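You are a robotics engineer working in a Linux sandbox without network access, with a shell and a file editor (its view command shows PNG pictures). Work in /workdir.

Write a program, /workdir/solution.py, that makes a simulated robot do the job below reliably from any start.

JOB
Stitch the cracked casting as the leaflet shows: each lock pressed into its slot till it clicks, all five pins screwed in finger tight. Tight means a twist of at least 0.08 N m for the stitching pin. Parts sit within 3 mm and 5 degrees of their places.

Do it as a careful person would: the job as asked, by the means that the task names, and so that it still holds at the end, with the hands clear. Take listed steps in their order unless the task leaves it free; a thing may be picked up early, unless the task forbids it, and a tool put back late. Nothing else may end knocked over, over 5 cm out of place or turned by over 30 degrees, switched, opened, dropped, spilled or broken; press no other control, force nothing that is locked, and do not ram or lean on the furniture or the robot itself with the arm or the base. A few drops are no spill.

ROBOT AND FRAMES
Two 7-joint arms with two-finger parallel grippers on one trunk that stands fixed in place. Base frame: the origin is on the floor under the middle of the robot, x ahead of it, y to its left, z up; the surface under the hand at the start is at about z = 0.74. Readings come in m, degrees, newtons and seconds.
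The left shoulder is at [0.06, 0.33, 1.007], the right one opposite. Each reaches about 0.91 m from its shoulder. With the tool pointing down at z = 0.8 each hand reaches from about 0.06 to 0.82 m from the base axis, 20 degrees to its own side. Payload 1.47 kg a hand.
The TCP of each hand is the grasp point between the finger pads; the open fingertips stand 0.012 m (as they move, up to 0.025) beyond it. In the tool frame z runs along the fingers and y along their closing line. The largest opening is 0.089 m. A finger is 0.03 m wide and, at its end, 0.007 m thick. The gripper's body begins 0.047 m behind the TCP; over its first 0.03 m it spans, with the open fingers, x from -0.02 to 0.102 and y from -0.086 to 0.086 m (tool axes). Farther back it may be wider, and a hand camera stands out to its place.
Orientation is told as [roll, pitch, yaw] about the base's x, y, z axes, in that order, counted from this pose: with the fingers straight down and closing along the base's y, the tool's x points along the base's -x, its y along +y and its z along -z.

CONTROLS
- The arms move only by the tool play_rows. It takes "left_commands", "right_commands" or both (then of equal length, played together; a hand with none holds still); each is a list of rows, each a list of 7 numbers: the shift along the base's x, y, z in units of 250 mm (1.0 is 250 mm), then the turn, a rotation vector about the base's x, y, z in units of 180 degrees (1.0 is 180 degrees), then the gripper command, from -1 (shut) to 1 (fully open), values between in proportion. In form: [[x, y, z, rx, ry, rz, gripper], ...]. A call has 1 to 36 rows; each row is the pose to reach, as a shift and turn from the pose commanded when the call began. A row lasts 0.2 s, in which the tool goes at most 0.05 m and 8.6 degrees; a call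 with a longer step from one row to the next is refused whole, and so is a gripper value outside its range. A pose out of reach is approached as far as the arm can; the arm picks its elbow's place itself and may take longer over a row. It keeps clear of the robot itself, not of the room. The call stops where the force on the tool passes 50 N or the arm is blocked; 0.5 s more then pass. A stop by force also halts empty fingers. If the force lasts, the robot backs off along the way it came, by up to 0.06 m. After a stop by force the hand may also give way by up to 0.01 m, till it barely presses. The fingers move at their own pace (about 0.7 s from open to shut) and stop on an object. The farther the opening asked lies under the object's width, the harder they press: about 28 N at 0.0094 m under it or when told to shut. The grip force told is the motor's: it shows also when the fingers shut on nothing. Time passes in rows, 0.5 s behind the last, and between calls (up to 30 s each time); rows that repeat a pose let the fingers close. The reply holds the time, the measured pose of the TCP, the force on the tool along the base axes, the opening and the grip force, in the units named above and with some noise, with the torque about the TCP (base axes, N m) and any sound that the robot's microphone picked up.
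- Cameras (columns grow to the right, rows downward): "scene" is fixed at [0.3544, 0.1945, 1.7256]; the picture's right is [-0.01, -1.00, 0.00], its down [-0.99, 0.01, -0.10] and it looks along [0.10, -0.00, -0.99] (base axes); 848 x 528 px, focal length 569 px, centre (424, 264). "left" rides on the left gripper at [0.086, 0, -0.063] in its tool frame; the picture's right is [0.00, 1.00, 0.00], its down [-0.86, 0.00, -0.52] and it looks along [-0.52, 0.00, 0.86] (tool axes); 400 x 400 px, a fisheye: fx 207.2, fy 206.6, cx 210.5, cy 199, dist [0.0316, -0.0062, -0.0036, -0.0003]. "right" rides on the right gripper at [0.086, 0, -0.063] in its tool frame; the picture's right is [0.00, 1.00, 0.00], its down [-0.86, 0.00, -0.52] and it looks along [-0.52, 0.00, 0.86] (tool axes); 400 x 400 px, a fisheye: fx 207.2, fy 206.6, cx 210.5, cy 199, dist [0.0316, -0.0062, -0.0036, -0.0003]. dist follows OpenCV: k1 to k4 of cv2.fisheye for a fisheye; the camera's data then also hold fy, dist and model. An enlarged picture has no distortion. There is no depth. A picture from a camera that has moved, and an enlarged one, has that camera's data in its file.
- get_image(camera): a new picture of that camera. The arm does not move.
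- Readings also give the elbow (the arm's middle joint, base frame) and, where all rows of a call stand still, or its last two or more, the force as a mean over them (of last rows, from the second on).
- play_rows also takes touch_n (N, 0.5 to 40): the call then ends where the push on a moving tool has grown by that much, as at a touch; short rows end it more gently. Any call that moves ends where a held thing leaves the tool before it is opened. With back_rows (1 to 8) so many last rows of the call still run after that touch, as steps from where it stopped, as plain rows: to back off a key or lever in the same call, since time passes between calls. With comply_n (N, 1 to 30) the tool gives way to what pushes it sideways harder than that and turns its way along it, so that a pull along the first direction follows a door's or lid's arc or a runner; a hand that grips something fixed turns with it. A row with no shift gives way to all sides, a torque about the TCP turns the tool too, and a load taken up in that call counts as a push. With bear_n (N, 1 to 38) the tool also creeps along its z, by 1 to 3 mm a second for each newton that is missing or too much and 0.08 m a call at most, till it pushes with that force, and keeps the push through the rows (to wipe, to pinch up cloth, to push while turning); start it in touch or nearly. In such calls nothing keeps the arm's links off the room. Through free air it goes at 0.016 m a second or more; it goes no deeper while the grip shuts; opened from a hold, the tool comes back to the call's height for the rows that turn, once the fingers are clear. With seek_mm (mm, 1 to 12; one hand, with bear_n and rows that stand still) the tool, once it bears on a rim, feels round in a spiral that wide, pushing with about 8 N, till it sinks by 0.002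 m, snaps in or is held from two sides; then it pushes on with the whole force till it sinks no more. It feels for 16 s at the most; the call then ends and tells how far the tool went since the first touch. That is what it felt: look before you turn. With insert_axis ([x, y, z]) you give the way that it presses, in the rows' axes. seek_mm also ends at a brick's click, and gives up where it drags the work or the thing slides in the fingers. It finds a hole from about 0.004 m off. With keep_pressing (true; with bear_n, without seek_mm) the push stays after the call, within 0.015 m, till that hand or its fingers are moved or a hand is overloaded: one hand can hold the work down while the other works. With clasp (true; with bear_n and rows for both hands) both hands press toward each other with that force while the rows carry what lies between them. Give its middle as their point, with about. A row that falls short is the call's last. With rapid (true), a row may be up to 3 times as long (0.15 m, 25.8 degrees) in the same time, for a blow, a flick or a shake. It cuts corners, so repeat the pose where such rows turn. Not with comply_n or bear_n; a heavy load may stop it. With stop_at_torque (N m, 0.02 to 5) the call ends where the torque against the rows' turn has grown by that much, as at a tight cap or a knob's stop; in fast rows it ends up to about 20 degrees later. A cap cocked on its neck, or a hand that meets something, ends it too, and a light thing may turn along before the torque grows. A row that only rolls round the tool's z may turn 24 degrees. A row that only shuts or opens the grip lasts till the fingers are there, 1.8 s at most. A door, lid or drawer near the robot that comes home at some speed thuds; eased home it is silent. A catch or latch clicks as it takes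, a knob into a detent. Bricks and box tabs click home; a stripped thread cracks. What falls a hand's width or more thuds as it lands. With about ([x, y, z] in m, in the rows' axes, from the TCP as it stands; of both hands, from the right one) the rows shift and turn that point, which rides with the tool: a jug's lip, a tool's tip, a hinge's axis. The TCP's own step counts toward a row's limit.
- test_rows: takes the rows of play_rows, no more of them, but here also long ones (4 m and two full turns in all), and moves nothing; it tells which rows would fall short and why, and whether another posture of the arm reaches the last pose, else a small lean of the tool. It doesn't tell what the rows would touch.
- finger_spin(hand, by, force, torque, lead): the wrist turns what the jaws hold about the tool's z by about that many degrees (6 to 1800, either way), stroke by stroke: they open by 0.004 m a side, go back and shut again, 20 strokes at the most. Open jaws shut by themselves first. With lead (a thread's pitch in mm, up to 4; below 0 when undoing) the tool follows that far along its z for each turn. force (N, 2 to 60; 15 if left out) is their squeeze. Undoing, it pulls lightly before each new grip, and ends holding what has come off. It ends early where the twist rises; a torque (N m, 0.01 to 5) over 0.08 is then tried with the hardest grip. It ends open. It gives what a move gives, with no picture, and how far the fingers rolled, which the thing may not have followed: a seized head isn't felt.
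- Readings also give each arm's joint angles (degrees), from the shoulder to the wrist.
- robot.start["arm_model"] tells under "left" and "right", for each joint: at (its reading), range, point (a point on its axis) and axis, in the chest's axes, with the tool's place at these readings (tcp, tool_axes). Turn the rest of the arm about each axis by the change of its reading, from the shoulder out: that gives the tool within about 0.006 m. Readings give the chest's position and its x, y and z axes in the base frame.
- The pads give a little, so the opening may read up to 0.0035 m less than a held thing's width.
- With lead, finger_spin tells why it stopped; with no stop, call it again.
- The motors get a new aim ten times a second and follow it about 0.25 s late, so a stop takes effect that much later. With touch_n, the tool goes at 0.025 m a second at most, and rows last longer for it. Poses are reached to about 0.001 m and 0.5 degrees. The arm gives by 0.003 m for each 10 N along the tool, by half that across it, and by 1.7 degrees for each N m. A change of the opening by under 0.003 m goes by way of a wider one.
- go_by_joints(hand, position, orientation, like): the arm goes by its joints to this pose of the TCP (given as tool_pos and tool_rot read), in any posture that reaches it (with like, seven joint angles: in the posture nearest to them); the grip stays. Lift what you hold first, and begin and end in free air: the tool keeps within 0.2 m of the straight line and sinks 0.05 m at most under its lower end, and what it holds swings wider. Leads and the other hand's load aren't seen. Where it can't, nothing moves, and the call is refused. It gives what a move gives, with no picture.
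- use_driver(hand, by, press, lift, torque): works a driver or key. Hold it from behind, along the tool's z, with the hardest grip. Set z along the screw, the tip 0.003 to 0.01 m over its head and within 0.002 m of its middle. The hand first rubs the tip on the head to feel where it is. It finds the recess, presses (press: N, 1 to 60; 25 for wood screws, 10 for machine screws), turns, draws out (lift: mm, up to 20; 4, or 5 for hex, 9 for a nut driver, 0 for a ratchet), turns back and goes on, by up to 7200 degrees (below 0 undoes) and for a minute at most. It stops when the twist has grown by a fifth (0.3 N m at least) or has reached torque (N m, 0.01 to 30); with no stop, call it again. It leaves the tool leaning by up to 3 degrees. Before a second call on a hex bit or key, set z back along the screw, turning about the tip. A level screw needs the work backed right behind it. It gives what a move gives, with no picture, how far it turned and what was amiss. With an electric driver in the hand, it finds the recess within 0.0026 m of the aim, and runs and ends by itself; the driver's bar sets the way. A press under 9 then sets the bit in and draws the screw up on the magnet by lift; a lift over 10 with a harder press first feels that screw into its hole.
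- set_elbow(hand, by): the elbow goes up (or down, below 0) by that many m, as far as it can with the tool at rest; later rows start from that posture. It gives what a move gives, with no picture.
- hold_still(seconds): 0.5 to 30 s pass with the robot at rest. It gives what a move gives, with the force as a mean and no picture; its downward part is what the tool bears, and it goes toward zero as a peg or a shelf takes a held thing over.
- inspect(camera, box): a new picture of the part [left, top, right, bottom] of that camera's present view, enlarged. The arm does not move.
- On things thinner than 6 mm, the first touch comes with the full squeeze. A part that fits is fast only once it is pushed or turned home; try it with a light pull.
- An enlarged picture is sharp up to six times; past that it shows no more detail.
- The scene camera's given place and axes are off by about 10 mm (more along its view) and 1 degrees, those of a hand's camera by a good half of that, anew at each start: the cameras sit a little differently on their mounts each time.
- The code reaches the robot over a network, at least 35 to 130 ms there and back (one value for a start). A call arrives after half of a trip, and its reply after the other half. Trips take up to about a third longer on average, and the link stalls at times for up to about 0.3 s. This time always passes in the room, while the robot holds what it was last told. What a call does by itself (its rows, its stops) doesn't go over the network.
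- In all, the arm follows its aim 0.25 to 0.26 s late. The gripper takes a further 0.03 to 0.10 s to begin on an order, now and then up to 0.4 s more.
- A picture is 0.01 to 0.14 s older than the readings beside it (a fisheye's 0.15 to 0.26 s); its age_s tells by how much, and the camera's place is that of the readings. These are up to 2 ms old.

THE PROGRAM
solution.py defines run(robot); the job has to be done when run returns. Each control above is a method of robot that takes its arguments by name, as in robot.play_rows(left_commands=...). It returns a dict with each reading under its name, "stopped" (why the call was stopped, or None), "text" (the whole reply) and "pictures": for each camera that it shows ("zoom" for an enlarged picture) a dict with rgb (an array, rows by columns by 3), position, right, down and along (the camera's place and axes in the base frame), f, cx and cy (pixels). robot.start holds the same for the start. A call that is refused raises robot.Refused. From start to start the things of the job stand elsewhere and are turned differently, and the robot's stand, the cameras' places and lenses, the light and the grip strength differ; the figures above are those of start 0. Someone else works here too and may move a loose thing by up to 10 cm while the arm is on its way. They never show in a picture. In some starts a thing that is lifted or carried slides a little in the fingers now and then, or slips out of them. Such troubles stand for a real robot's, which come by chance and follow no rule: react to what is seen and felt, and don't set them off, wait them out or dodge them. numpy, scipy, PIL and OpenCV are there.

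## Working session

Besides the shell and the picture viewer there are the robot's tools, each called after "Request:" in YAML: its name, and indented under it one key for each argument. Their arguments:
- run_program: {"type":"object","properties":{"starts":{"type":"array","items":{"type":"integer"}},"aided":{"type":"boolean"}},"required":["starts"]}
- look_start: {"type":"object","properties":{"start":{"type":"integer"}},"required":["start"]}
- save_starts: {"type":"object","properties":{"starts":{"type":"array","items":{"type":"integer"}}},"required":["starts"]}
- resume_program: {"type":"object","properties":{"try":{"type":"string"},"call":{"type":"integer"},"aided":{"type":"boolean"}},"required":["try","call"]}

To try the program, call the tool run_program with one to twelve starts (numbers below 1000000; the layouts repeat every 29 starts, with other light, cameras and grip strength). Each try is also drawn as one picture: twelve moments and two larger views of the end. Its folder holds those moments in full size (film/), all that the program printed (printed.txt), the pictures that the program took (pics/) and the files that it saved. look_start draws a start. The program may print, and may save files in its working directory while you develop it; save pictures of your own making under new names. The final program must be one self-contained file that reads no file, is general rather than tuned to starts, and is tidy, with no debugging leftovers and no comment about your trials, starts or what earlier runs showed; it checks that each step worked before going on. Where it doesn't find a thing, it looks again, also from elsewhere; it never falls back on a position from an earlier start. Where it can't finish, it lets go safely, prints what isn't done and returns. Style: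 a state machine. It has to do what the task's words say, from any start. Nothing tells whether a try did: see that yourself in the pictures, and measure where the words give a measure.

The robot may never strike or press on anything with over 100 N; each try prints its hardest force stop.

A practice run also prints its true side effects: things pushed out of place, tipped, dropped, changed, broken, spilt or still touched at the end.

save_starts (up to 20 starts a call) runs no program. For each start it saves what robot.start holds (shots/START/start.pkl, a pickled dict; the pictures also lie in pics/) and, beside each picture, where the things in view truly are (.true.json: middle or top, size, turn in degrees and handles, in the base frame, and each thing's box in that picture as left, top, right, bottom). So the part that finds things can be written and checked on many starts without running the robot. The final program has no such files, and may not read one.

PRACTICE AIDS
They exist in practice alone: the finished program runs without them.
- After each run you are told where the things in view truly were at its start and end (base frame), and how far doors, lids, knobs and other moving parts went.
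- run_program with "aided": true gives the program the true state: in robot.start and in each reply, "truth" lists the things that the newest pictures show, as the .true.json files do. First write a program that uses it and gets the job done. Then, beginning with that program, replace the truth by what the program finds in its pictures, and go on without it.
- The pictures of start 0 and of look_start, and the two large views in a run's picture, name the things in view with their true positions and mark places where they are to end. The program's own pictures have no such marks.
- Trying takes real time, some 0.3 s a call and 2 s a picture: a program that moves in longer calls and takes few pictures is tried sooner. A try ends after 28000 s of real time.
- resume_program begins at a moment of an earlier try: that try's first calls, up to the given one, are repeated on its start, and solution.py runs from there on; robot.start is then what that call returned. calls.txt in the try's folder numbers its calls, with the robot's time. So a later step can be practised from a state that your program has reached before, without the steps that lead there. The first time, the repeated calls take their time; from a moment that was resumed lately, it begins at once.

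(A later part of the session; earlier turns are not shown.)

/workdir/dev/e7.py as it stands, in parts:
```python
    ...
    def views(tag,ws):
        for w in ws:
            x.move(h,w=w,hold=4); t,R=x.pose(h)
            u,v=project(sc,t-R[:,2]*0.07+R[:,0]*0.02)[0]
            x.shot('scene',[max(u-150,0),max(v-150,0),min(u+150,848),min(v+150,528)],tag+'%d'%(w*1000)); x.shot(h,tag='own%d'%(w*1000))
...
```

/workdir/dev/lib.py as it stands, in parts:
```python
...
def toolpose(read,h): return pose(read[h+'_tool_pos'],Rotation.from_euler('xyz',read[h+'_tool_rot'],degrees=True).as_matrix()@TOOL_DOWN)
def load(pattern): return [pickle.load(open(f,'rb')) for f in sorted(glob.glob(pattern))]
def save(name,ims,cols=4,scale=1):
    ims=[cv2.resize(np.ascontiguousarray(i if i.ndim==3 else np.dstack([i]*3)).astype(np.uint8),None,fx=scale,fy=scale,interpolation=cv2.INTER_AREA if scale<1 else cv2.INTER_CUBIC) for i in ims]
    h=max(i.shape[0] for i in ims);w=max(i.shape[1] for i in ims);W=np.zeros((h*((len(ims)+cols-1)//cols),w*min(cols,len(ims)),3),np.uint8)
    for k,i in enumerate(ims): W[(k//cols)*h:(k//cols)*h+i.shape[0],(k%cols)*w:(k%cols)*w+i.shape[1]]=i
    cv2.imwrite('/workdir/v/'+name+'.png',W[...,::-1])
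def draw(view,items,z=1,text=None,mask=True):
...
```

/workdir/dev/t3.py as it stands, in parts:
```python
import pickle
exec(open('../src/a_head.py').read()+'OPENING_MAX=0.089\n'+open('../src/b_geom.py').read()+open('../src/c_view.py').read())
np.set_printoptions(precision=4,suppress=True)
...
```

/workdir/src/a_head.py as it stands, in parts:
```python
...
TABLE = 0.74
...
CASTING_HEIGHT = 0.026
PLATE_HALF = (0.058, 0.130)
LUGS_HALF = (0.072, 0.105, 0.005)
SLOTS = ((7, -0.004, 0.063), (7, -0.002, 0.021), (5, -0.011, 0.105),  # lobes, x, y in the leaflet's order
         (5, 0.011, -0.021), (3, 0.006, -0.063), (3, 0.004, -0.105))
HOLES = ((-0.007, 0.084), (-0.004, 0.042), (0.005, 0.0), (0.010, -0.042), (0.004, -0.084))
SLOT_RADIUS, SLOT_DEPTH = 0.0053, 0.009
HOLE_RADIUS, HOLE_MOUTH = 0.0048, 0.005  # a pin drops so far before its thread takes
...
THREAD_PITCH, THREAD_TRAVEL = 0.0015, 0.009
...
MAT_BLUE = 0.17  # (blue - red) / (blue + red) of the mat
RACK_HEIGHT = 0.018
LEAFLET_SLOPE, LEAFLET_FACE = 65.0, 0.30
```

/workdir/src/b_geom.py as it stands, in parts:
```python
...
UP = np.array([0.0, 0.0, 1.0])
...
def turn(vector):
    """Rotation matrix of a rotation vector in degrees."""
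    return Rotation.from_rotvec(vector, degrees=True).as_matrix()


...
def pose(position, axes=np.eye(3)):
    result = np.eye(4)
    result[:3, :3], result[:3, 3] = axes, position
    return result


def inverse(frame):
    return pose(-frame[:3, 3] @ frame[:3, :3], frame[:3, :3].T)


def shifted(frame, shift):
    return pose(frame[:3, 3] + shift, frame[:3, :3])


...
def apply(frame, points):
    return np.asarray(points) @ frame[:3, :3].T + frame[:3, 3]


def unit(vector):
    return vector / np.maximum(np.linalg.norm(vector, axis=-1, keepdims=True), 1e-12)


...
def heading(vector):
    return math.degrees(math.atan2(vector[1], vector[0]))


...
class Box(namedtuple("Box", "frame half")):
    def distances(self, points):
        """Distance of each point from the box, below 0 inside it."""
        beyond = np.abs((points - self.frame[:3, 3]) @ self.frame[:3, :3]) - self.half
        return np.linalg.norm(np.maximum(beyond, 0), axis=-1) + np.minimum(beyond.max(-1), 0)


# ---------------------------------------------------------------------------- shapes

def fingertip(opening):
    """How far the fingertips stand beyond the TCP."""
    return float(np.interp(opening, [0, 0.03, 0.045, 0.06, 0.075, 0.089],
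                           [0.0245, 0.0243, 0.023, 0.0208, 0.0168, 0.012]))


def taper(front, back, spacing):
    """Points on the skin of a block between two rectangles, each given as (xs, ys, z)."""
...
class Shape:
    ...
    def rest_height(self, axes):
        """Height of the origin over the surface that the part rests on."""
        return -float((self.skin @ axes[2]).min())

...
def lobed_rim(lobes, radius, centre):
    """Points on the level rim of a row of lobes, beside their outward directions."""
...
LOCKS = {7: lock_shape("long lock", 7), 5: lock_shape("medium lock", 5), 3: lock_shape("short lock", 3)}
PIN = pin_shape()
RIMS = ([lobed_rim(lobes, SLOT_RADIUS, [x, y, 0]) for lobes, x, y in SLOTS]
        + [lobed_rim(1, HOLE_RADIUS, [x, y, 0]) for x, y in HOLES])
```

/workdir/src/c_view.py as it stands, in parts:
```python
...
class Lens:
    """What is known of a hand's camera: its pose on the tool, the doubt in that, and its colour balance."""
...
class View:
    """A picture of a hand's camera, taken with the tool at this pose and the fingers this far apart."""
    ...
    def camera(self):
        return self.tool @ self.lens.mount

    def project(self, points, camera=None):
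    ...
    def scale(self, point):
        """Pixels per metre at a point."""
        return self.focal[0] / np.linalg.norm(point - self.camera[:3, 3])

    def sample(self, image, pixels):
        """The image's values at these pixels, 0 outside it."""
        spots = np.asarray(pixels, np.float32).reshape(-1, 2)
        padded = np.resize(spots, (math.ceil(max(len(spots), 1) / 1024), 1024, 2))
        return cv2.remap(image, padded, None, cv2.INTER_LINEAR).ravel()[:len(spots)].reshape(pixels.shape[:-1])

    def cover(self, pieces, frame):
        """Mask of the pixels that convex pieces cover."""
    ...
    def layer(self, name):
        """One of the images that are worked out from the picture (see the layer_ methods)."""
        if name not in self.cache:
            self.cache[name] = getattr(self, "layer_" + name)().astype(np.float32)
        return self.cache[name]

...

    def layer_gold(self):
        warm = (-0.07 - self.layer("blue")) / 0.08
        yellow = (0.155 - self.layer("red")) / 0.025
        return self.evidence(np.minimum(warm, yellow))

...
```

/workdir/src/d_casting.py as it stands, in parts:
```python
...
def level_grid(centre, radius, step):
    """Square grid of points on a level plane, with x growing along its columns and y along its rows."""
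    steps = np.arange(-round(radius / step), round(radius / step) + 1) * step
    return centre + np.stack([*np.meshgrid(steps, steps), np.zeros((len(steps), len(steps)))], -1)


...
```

```bash
cd /workdir && df -h . | tail -1 && python3 - <<'E'
def sub(f,a,b):
    s=open(f).read(); assert a in s,(f,a); open(f,'w').write(s.replace(a,b))
sub('src/a_head.py','''RACK_HEIGHT = 0.018
LEAFLET_SLOPE, LEAFLET_FACE = 65.0, 0.30
''','''RACK_HALF = (0.084, 0.040, 0.009)
LEAFLET_SLOPE, LEAFLET_FACE, LEAFLET_HALF_WIDTH = 65.0, 0.30, 0.21
''')
s=open('src/b_geom.py').read(); a=s.index('RIMS = (')
s=s[:a]+'''

class Seat(namedtuple("Seat", "name shape x y")):
    """A slot or a hole of the casting."""

    @property
    def rim(self):
        lobes, radius = (1, HOLE_RADIUS) if self.shape is PIN else (len(self.shape.pieces) - 1, SLOT_RADIUS)
        return lobed_rim(lobes, radius, [self.x, self.y, 0])

    @property
    def depth(self):
        """How deep a part goes in before it has to be pressed or screwed."""
        return HOLE_MOUTH if self.shape is PIN else SLOT_DEPTH

    @property
    def home_depth(self):
        return self.depth + THREAD_TRAVEL * (self.shape is PIN)

    def frame(self, casting, depth):
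        """The pose of its part when that is so deep in it."""
        return casting @ pose([self.x, self.y, self.shape.rest_height(np.eye(3)) - depth])


SEATS = ([Seat(f"{LOCKS[lobes].name} {i % 2 + 1}", LOCKS[lobes], x, y) for i, (lobes, x, y) in enumerate(SLOTS)]
         + [Seat(f"pin {i + 1}", PIN, x, y) for i, (x, y) in enumerate(HOLES)])
RIMS = [seat.rim for seat in SEATS]
'''
open('src/b_geom.py','w').write(s)
sub('src/b_geom.py','''        return np.linalg.norm(np.maximum(beyond, 0), axis=-1) + np.minimum(beyond.max(-1), 0)
''','''        return np.linalg.norm(np.maximum(beyond, 0), axis=-1) + np.minimum(beyond.max(-1), 0)

    @property
    def top(self):
        return self.frame[2, 3] + np.abs(self.frame[2, :3]) @ self.half

    def spans(self, points, margin=0.0):
        """Whether each point lies over or under this level box."""
        return np.all(np.abs((points - self.frame[:3, 3]) @ self.frame[:3, :2]) < np.add(self.half[:2], margin), -1)
''')
sub('src/c_view.py','''    def layer_gold(self):''','''    def layer_wood(self):
        return np.clip((-0.1 - self.layer("blue")) / 0.1, -1, 1)

    def layer_gold(self):''')
E
cat > src/f_bench.py <<'E'


# ---------------------------------------------------------------------------- the work place

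def from_above(views, layer, points):
    """A layer's largest value over the views that show each point, 0 where none does."""
    values = np.max([view.sample((view.layer(layer) + 2) * view.layer("clear"), view.project(points))
                     for view in views], 0)
    return np.where(values > 0.99, values - 2, 0).astype(np.float32)


def match_block(image, points, half, yaws, allowed):
    """The score and pose of the rectangle that is best set off from its surroundings in an image of points."""
    best = (0.0, None)
    around = level_grid(np.zeros(3), math.hypot(*half) + 0.02, points[0, 1, 0] - points[0, 0, 0])
    for yaw in yaws:
        beyond = (np.abs(around @ turn([0, 0, yaw]))[..., :2] - half).max(-1)
        inside, band = beyond < 0, (beyond >= 0) & (beyond < 0.016)
        scores = cv2.filter2D(image, -1, inside / inside.sum() - band / band.sum()) * allowed / 2
        if scores.max() > best[0]:
            best = (scores.max(), pose(points.reshape(-1, 3)[scores.argmax()], turn([0, 0, yaw])))
    return best


class Bench:
    """What is known of the work place: its large things, the loose parts, and the parts in their seats."""

    def __init__(self):
        self.casting = self.mat = self.rack = self.leaflet = None
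        self.loose = []  # sightings
        self.filled, self.done = set(), set()  # seats with a part in them, and those where it is home

    def map_out(self, views):
        """Find the mat, the foot of the leaflet and the rack in wide views."""
        plane = pose([*self.casting[:2, 3], TABLE], self.casting[:3, :3])
        local = level_grid(np.zeros(3), 0.6, 0.004)
        points = apply(plane, local)
        mat = from_above(views, "mat", points)
        labels, count = ndimage.label(ndimage.binary_opening(mat > 0, iterations=2))
        if not count:
            return
        spots = local[labels == 1 + np.bincount(labels.ravel())[1:].argmax()]
        low, high = spots.min(0), spots.max(0)
        if self.mat is not None:
            known = apply(inverse(plane) @ self.mat.frame, [-self.mat.half, self.mat.half])
            low, high = np.minimum(low, known.min(0)), np.maximum(high, known.max(0))
        self.mat = Box(plane @ pose((low + high) / 2), (high - low) / 2)

        behind = self.mat.spans(points, -0.02) & (points[..., 0] > self.casting[0, 3] + LUGS_HALF[0])
        ahead = -heading(plane[:3, 0])
        score, strip = match_block(-mat, local, (0.016, LEAFLET_HALF_WIDTH), ahead + np.arange(-25, 26), behind)
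        if score > 0.3:
            self.leaflet = plane @ strip @ pose([-0.016, 0, 0])

        wood = from_above(views, "wood", points + UP * 2 * RACK_HALF[2]) * self.mat.spans(points)
        score, rack = match_block(wood, local, RACK_HALF[:2], range(0, 180, 3), self.mat.spans(points))
        if score > 0.6:
            self.rack = Box(shifted(plane @ rack, UP * RACK_HALF[2]), np.array(RACK_HALF))

    def platforms(self):
        """The things that a part can lie on, besides the mat."""
        plate = Box(self.casting @ pose([0, 0, -CASTING_HEIGHT / 2]), np.array([*PLATE_HALF, CASTING_HEIGHT / 2]))
        return [plate] + ([] if self.rack is None else [self.rack])

    def leaflet_box(self):
        face = self.leaflet @ pose(np.zeros(3), turn([0, -LEAFLET_SLOPE, 0]))
        half = np.array([LEAFLET_FACE / 2, LEAFLET_HALF_WIDTH + 0.005, 0.07])
        return Box(face @ pose(half * [1, 0, -1]), half)

    def parts(self, without=()):
        """Shape and pose of each known part, but for these sightings and seats."""
        loose = [(part.shape, part.frame) for part in self.loose if not any(part is other for other in without)]
        return loose + [(seat.shape, seat.frame(self.casting, seat.home_depth if seat in self.done else seat.depth))
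                        for seat in self.filled if not any(seat is other for other in without)]

    def obstacles(self, without=()):
        """Boxes round all that stands on the table, and round what may stand beside the mat."""
        if self.casting is None:
            return []
        boxes = self.platforms() + [shape.box(frame) for shape, frame in self.parts(without)]
        boxes.append(Box(self.casting @ pose([0, 0, LUGS_HALF[2] - CASTING_HEIGHT]), np.array(LUGS_HALF)))
        if self.leaflet is not None:
            boxes.append(self.leaflet_box())
        if self.mat is not None and self.mat.half[1] > 0.33:
            boxes += [Box(self.mat.frame @ pose([0, side * (self.mat.half[1] + 0.24), 0]), np.array([0.6, 0.2, 0.055]))
                      for side in (-1, 1)]
        return boxes

    def levels(self, point, radius):
        """Heights of the surfaces on which a part near this point may rest."""
        tops = [box.top for box in self.platforms() if box.spans(point, radius)]
        return tops + [TABLE] * (not any(box.spans(point, -radius - 0.01) for box in self.platforms()))

    def evidence(self, view, colour, without=()):
        """A view's likeness to a colour, less what the other known parts explain."""
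        known = np.zeros(view.layer(colour).shape, np.uint8)
        for shape, frame in self.parts(without):
            size = 2 * math.ceil(0.002 * view.scale(frame[:3, 3])) + 1
            known |= cv2.dilate(view.cover(shape.pieces, frame), np.ones((size, size), np.uint8))
        return np.where(known, np.minimum(view.layer(colour), 0), view.layer(colour))

    def spots(self, view, colour):
        """Places where a wide view shows this colour unexplained, those on the bare mat first."""
        likeness = self.evidence(view, colour)
        if self.leaflet is not None:
            box = self.leaflet_box()
            skin = taper(*[((-box.half[0], box.half[0]), (-box.half[1], box.half[1]), z)
                           for z in (-box.half[2], box.half[2] + 0.004)], 0.02)
            skin = apply(box.frame, skin)
            likeness = likeness * (1 - view.cover([skin[skin[:, 2] > TABLE - 0.005]], np.eye(4)))
        points = level_grid(np.array([*view.camera[:2, 3], TABLE + 0.015]), 1.15 * (view.camera[2, 3] - TABLE), 0.002)
        found = (view.sample(likeness, view.project(points)) > 0.3) & self.mat.spans(points, 0.01)
        labels, count = ndimage.label(ndimage.binary_closing(ndimage.binary_opening(found), iterations=2))
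        blobs = [points[labels == label] for label in range(1, count + 1)]
        places = [blob.mean(0) for blob in blobs if 12 <= len(blob) <= 1500]
        return sorted(places, key=lambda place: any(box.spans(place, 0.01) for box in self.platforms()))

    def missing(self):
        """How many parts of each shape are neither seated nor known to lie anywhere."""
        return (Counter(seat.shape for seat in SEATS if seat not in self.filled)
                - Counter(part.shape for part in self.loose))

    def forget(self, part):
        self.loose = [other for other in self.loose if other is not part]

    def forget_vanished(self, view):
        """Drop the loose parts in whose place a view shows the bare mat."""
        for part in self.loose:
            mask = view.cover(part.shape.pieces, part.frame) * view.layer("clear") > 0
            if mask.sum() > 60 and np.mean(view.layer(part.shape.colour)[mask] < -0.9) > 0.75:
                self.forget(part)
E
cat > dev/t11.py <<'E'
from lib import *
cal=pickle.load(open('cal.pk','rb')); ims=[]
for s in (1,5,9,27):
  st=pickle.load(open(f'../shots/{s}/start.pkl','rb')); T=pickle.load(open(f'../runs/009_start{s}/truth.pk','rb')); V=[]
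  for p in load(f'../runs/009_start{s}/*_survey.pkl'):
    h=p['cam']; lens=Lens(st['pictures'][h],toolpose(st,h)); lens.mount,lens.gains,_=cal[s,h]; lens.doubt=0.001
    V.append(View(p,lens,toolpose(p['read'],h),p['read'][h+'_grip_width']))
  B=Bench(); c=[t for t in T if 'casting' in t['name']][0]; B.casting=pose([*c['centre'][:2],0.766])
  for n in (slice(1,2),slice(0,4)):
    t0=time.time(); B.map_out(V[n])
    print(s,c['centre'],'mat',B.mat.frame[:2,3]-B.mat.half[:2],B.mat.frame[:2,3]+B.mat.half[:2],'leaf',None if B.leaflet is None else (B.leaflet[:2,3]-B.casting[:2,3],heading(B.leaflet[:3,0])),'rack',None if B.rack is None else (B.rack.frame[:2,3],round(heading(B.rack.frame[:3,0]))),[(t['centre'][:2],t['yaw']) for t in T if 'rack' in t['name']],round(time.time()-t0,1))
  for v in V:
    it=[]
    for b in (B.leaflet_box(),B.rack):
        it.append(apply(b.frame,taper(*[((-b.half[0],b.half[0]),(-b.half[1],b.half[1]),b.half[2]+z) for z in(0,-0.001)],0.012)))
    im=draw(v,it,1)
    for col,rgb in (('gold',(255,255,0)),('steel',(255,0,0))):
        for q in B.spots(v,col): cv2.circle(im,tuple(int(a) for a in v.project(q)),9,rgb,1)
    ims.append(im)
save('m',ims,4,1)
E
cd dev && python3 t11.py
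```

```text
/dev/vda        252G  1.8G   80G   3% /
1 [0.632, 0.22, 0.753] mat [ 0.4   -0.132] [0.968 0.432] leaf (array([ 0.16  , -0.0237]), -1.0) rack (array([ 0.64 , -0.008]), 3) [([0.642, -0.015], -90.0), ([0.632, 0.22], -90.0)] 1.2
1 [0.632, 0.22, 0.753] mat [ 0.396 -0.14 ] [1.004 0.616] leaf (array([ 0.164 , -0.0003]), 1.0) rack (array([ 0.648, -0.024]), 3) [([0.642, -0.015], -90.0), ([0.632, 0.22], -90.0)] 1.2
5 [0.632, 0.07, 0.753] mat [ 0.4   -0.278] [0.892 0.406] leaf (array([0.16  , 0.0037]), 1.0) rack (array([ 0.644, -0.15 ]), 174) [([0.632, 0.07], -90.0), ([0.642, -0.165], -90.0)] 1.1
5 [0.632, 0.07, 0.753] mat [ 0.392 -0.286] [0.996 0.47 ] leaf (array([0.16  , 0.0003]), -1.0) rack (array([ 0.644, -0.166]), 3) [([0.632, 0.07], -90.0), ([0.642, -0.165], -90.0)] 1.2
9 [0.682, 0.12, 0.753] mat [ 0.454 -0.228] [0.842 0.42 ] leaf None rack None [([0.691, -0.119], -92.0), ([0.682, 0.12], -90.0)] 1.3
9 [0.682, 0.12, 0.753] mat [ 0.442 -0.236] [1.046 0.524] leaf (array([0.16  , 0.0037]), 1.0) rack None [([0.691, -0.119], -92.0), ([0.682, 0.12], -90.0)] 1.3Traceback (most recent call last):
  File "/workdir/dev/t11.py", line 15, in <module>
    it.append(apply(b.frame,taper(*[((-b.half[0],b.half[0]),(-b.half[1],b.half[1]),b.half[2]+z) for z in(0,-0.001)],0.012)))
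                    ^^^^^^^
AttributeError: 'NoneType' object has no attribute 'frame'
```

View /workdir/v/m.png

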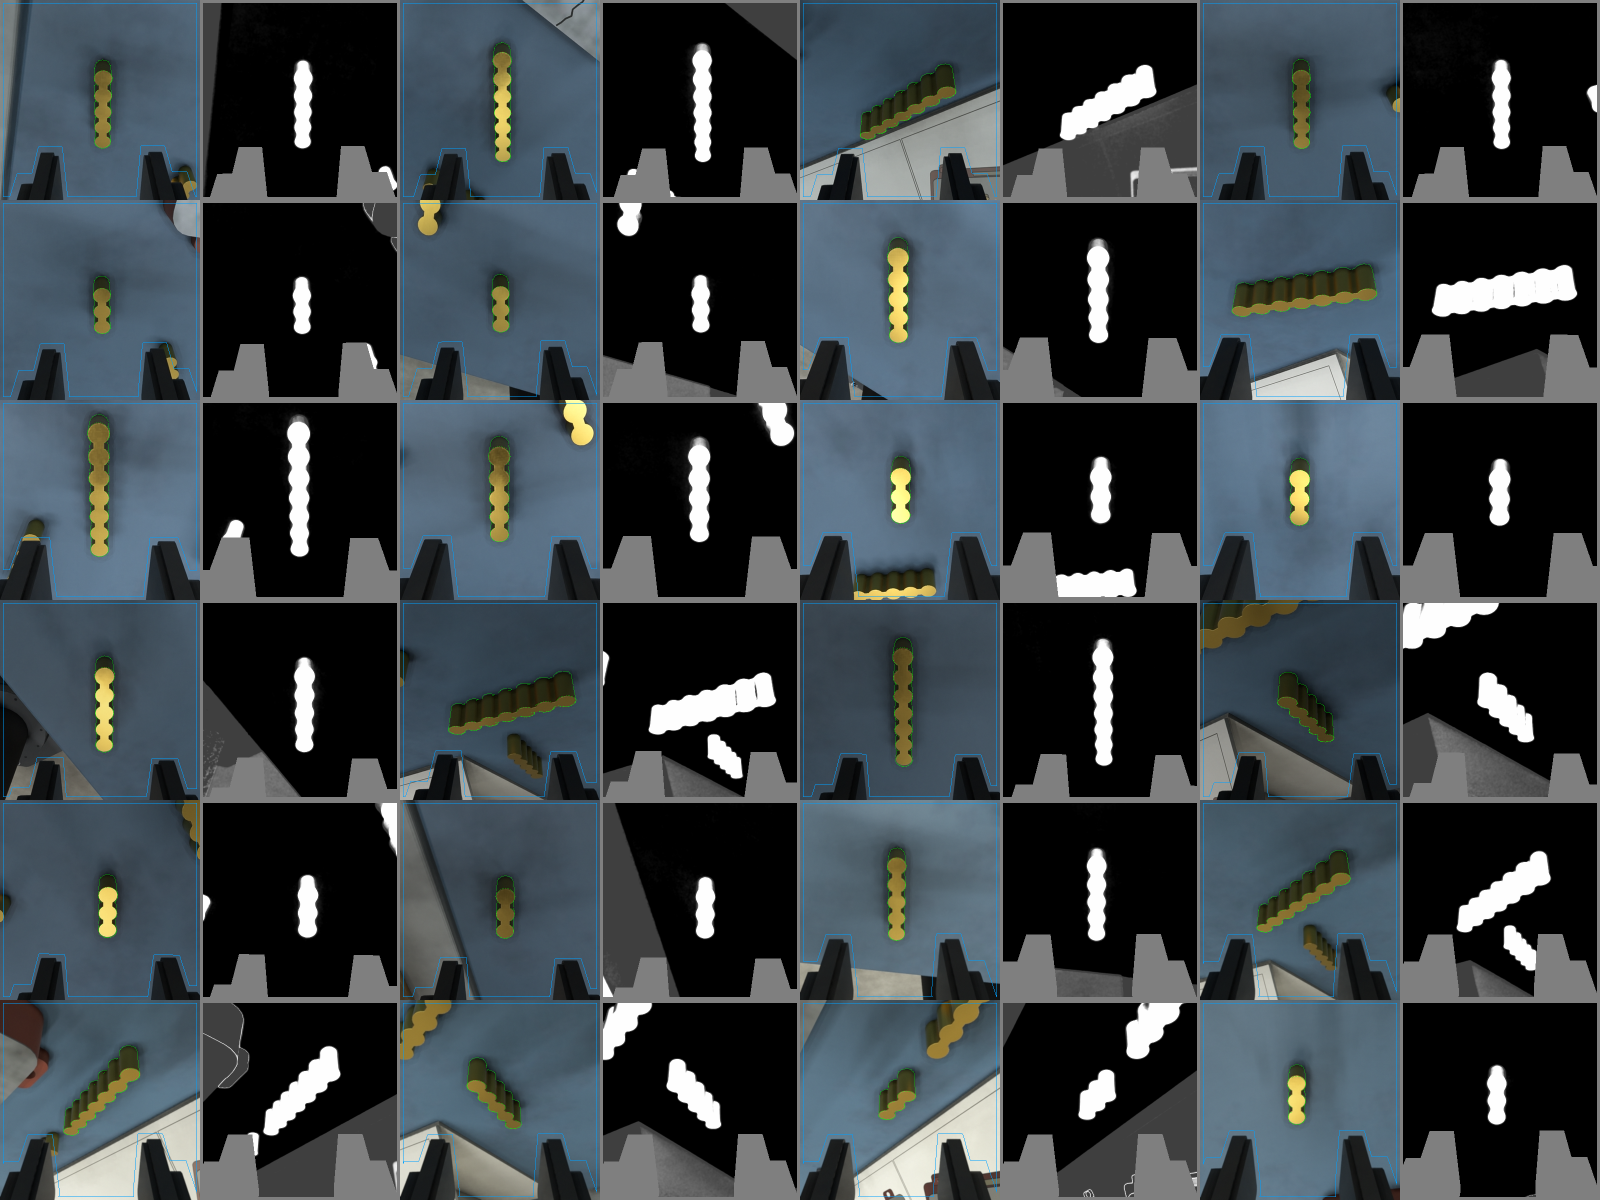

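```bash
cd /workdir && python3 - <<'E'
s=open('src/f_bench.py').read()
a=s.index('def from_above'); b=s.index('def match_block')
s=s[:a]+'''def from_above(views, layer, points):
    """A layer at these points, mainly from the views that look most steeply at them; 0 where none shows them."""
    total, weights = 0.0, 1e-5
    for view in views:
        pixels = view.project(points)
        weight = view.sample(view.layer("clear"), pixels) * unit(view.camera[:3, 3] - points)[..., 2] ** 10
        total, weights = total + weight * view.sample(view.layer(layer), pixels), weights + weight
    return np.float32(total / weights)


'''+s[b:]
open('src/f_bench.py','w').write(s)
s=open('dev/t11.py').read()
s=s.replace("for b in (B.leaflet_box(),B.rack):","for b in filter(None,(B.leaflet_box(),B.rack)):").replace("save('m',ims,4,1)","save('m',ims,6,0.75)")
s=s.replace("    ims.append(im)\n","    ims.append(im)\n  P=level_grid(B.casting[:3,3]-UP*0.026,0.6,0.003)[:400,:400]\n  ims+=[127+127*from_above(V,'mat',P),127+127*from_above(V,'wood',P+UP*0.018)]\n")
open('dev/t11.py','w').write(s)
E
cd dev && python3 t11.py
```

```text
1 [0.632, 0.22, 0.753] mat [ 0.4   -0.132] [0.968 0.432] leaf (array([ 0.16  , -0.0237]), -1.0) rack (array([ 0.64 , -0.008]), 3) [([0.642, -0.015], -90.0), ([0.632, 0.22], -90.0)] 1.5
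1 [0.632, 0.22, 0.753] mat [ 0.4  -0.14] [1.004 0.616] leaf (array([ 0.164 , -0.0003]), 1.0) rack (array([ 0.648, -0.02 ]), 3) [([0.642, -0.015], -90.0), ([0.632, 0.22], -90.0)] 1.4
5 [0.632, 0.07, 0.753] mat [ 0.4   -0.278] [0.892 0.41 ] leaf (array([0.16  , 0.0037]), 1.0) rack (array([ 0.644, -0.15 ]), 174) [([0.632, 0.07], -90.0), ([0.642, -0.165], -90.0)] 1.3
5 [0.632, 0.07, 0.753] mat [ 0.4   -0.286] [0.996 0.47 ] leaf (array([0.156, 0.   ]), 0.0) rack (array([ 0.644, -0.166]), 3) [([0.632, 0.07], -90.0), ([0.642, -0.165], -90.0)] 1.2
9 [0.682, 0.12, 0.753] mat [ 0.454 -0.228] [0.846 0.42 ] leaf None rack None [([0.691, -0.119], -92.0), ([0.682, 0.12], -90.0)] 1.1
9 [0.682, 0.12, 0.753] mat [ 0.454 -0.236] [1.046 0.524] leaf (array([0.16  , 0.0037]), 1.0) rack (array([ 0.69, -0.12]), 177) [([0.691, -0.119], -92.0), ([0.682, 0.12], -90.0)] 1.2
27 [0.532, 0.12, 0.753] mat [ 0.296 -0.228] [0.824 0.424] leaf (array([0.156 , 0.0043]), -1.0) rack (array([ 0.504, -0.104]), 159) [([0.503, -0.11], -110.0), ([0.532, 0.12], -90.0)] 1.1
27 [0.532, 0.12, 0.753] mat [ 0.296 -0.236] [0.896 0.516] leaf (array([0.156, 0.   ]), 0.0) rack (array([ 0.504, -0.112]), 159) [([0.503, -0.11], -110.0), ([0.532, 0.12], -90.0)] 1.2
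```

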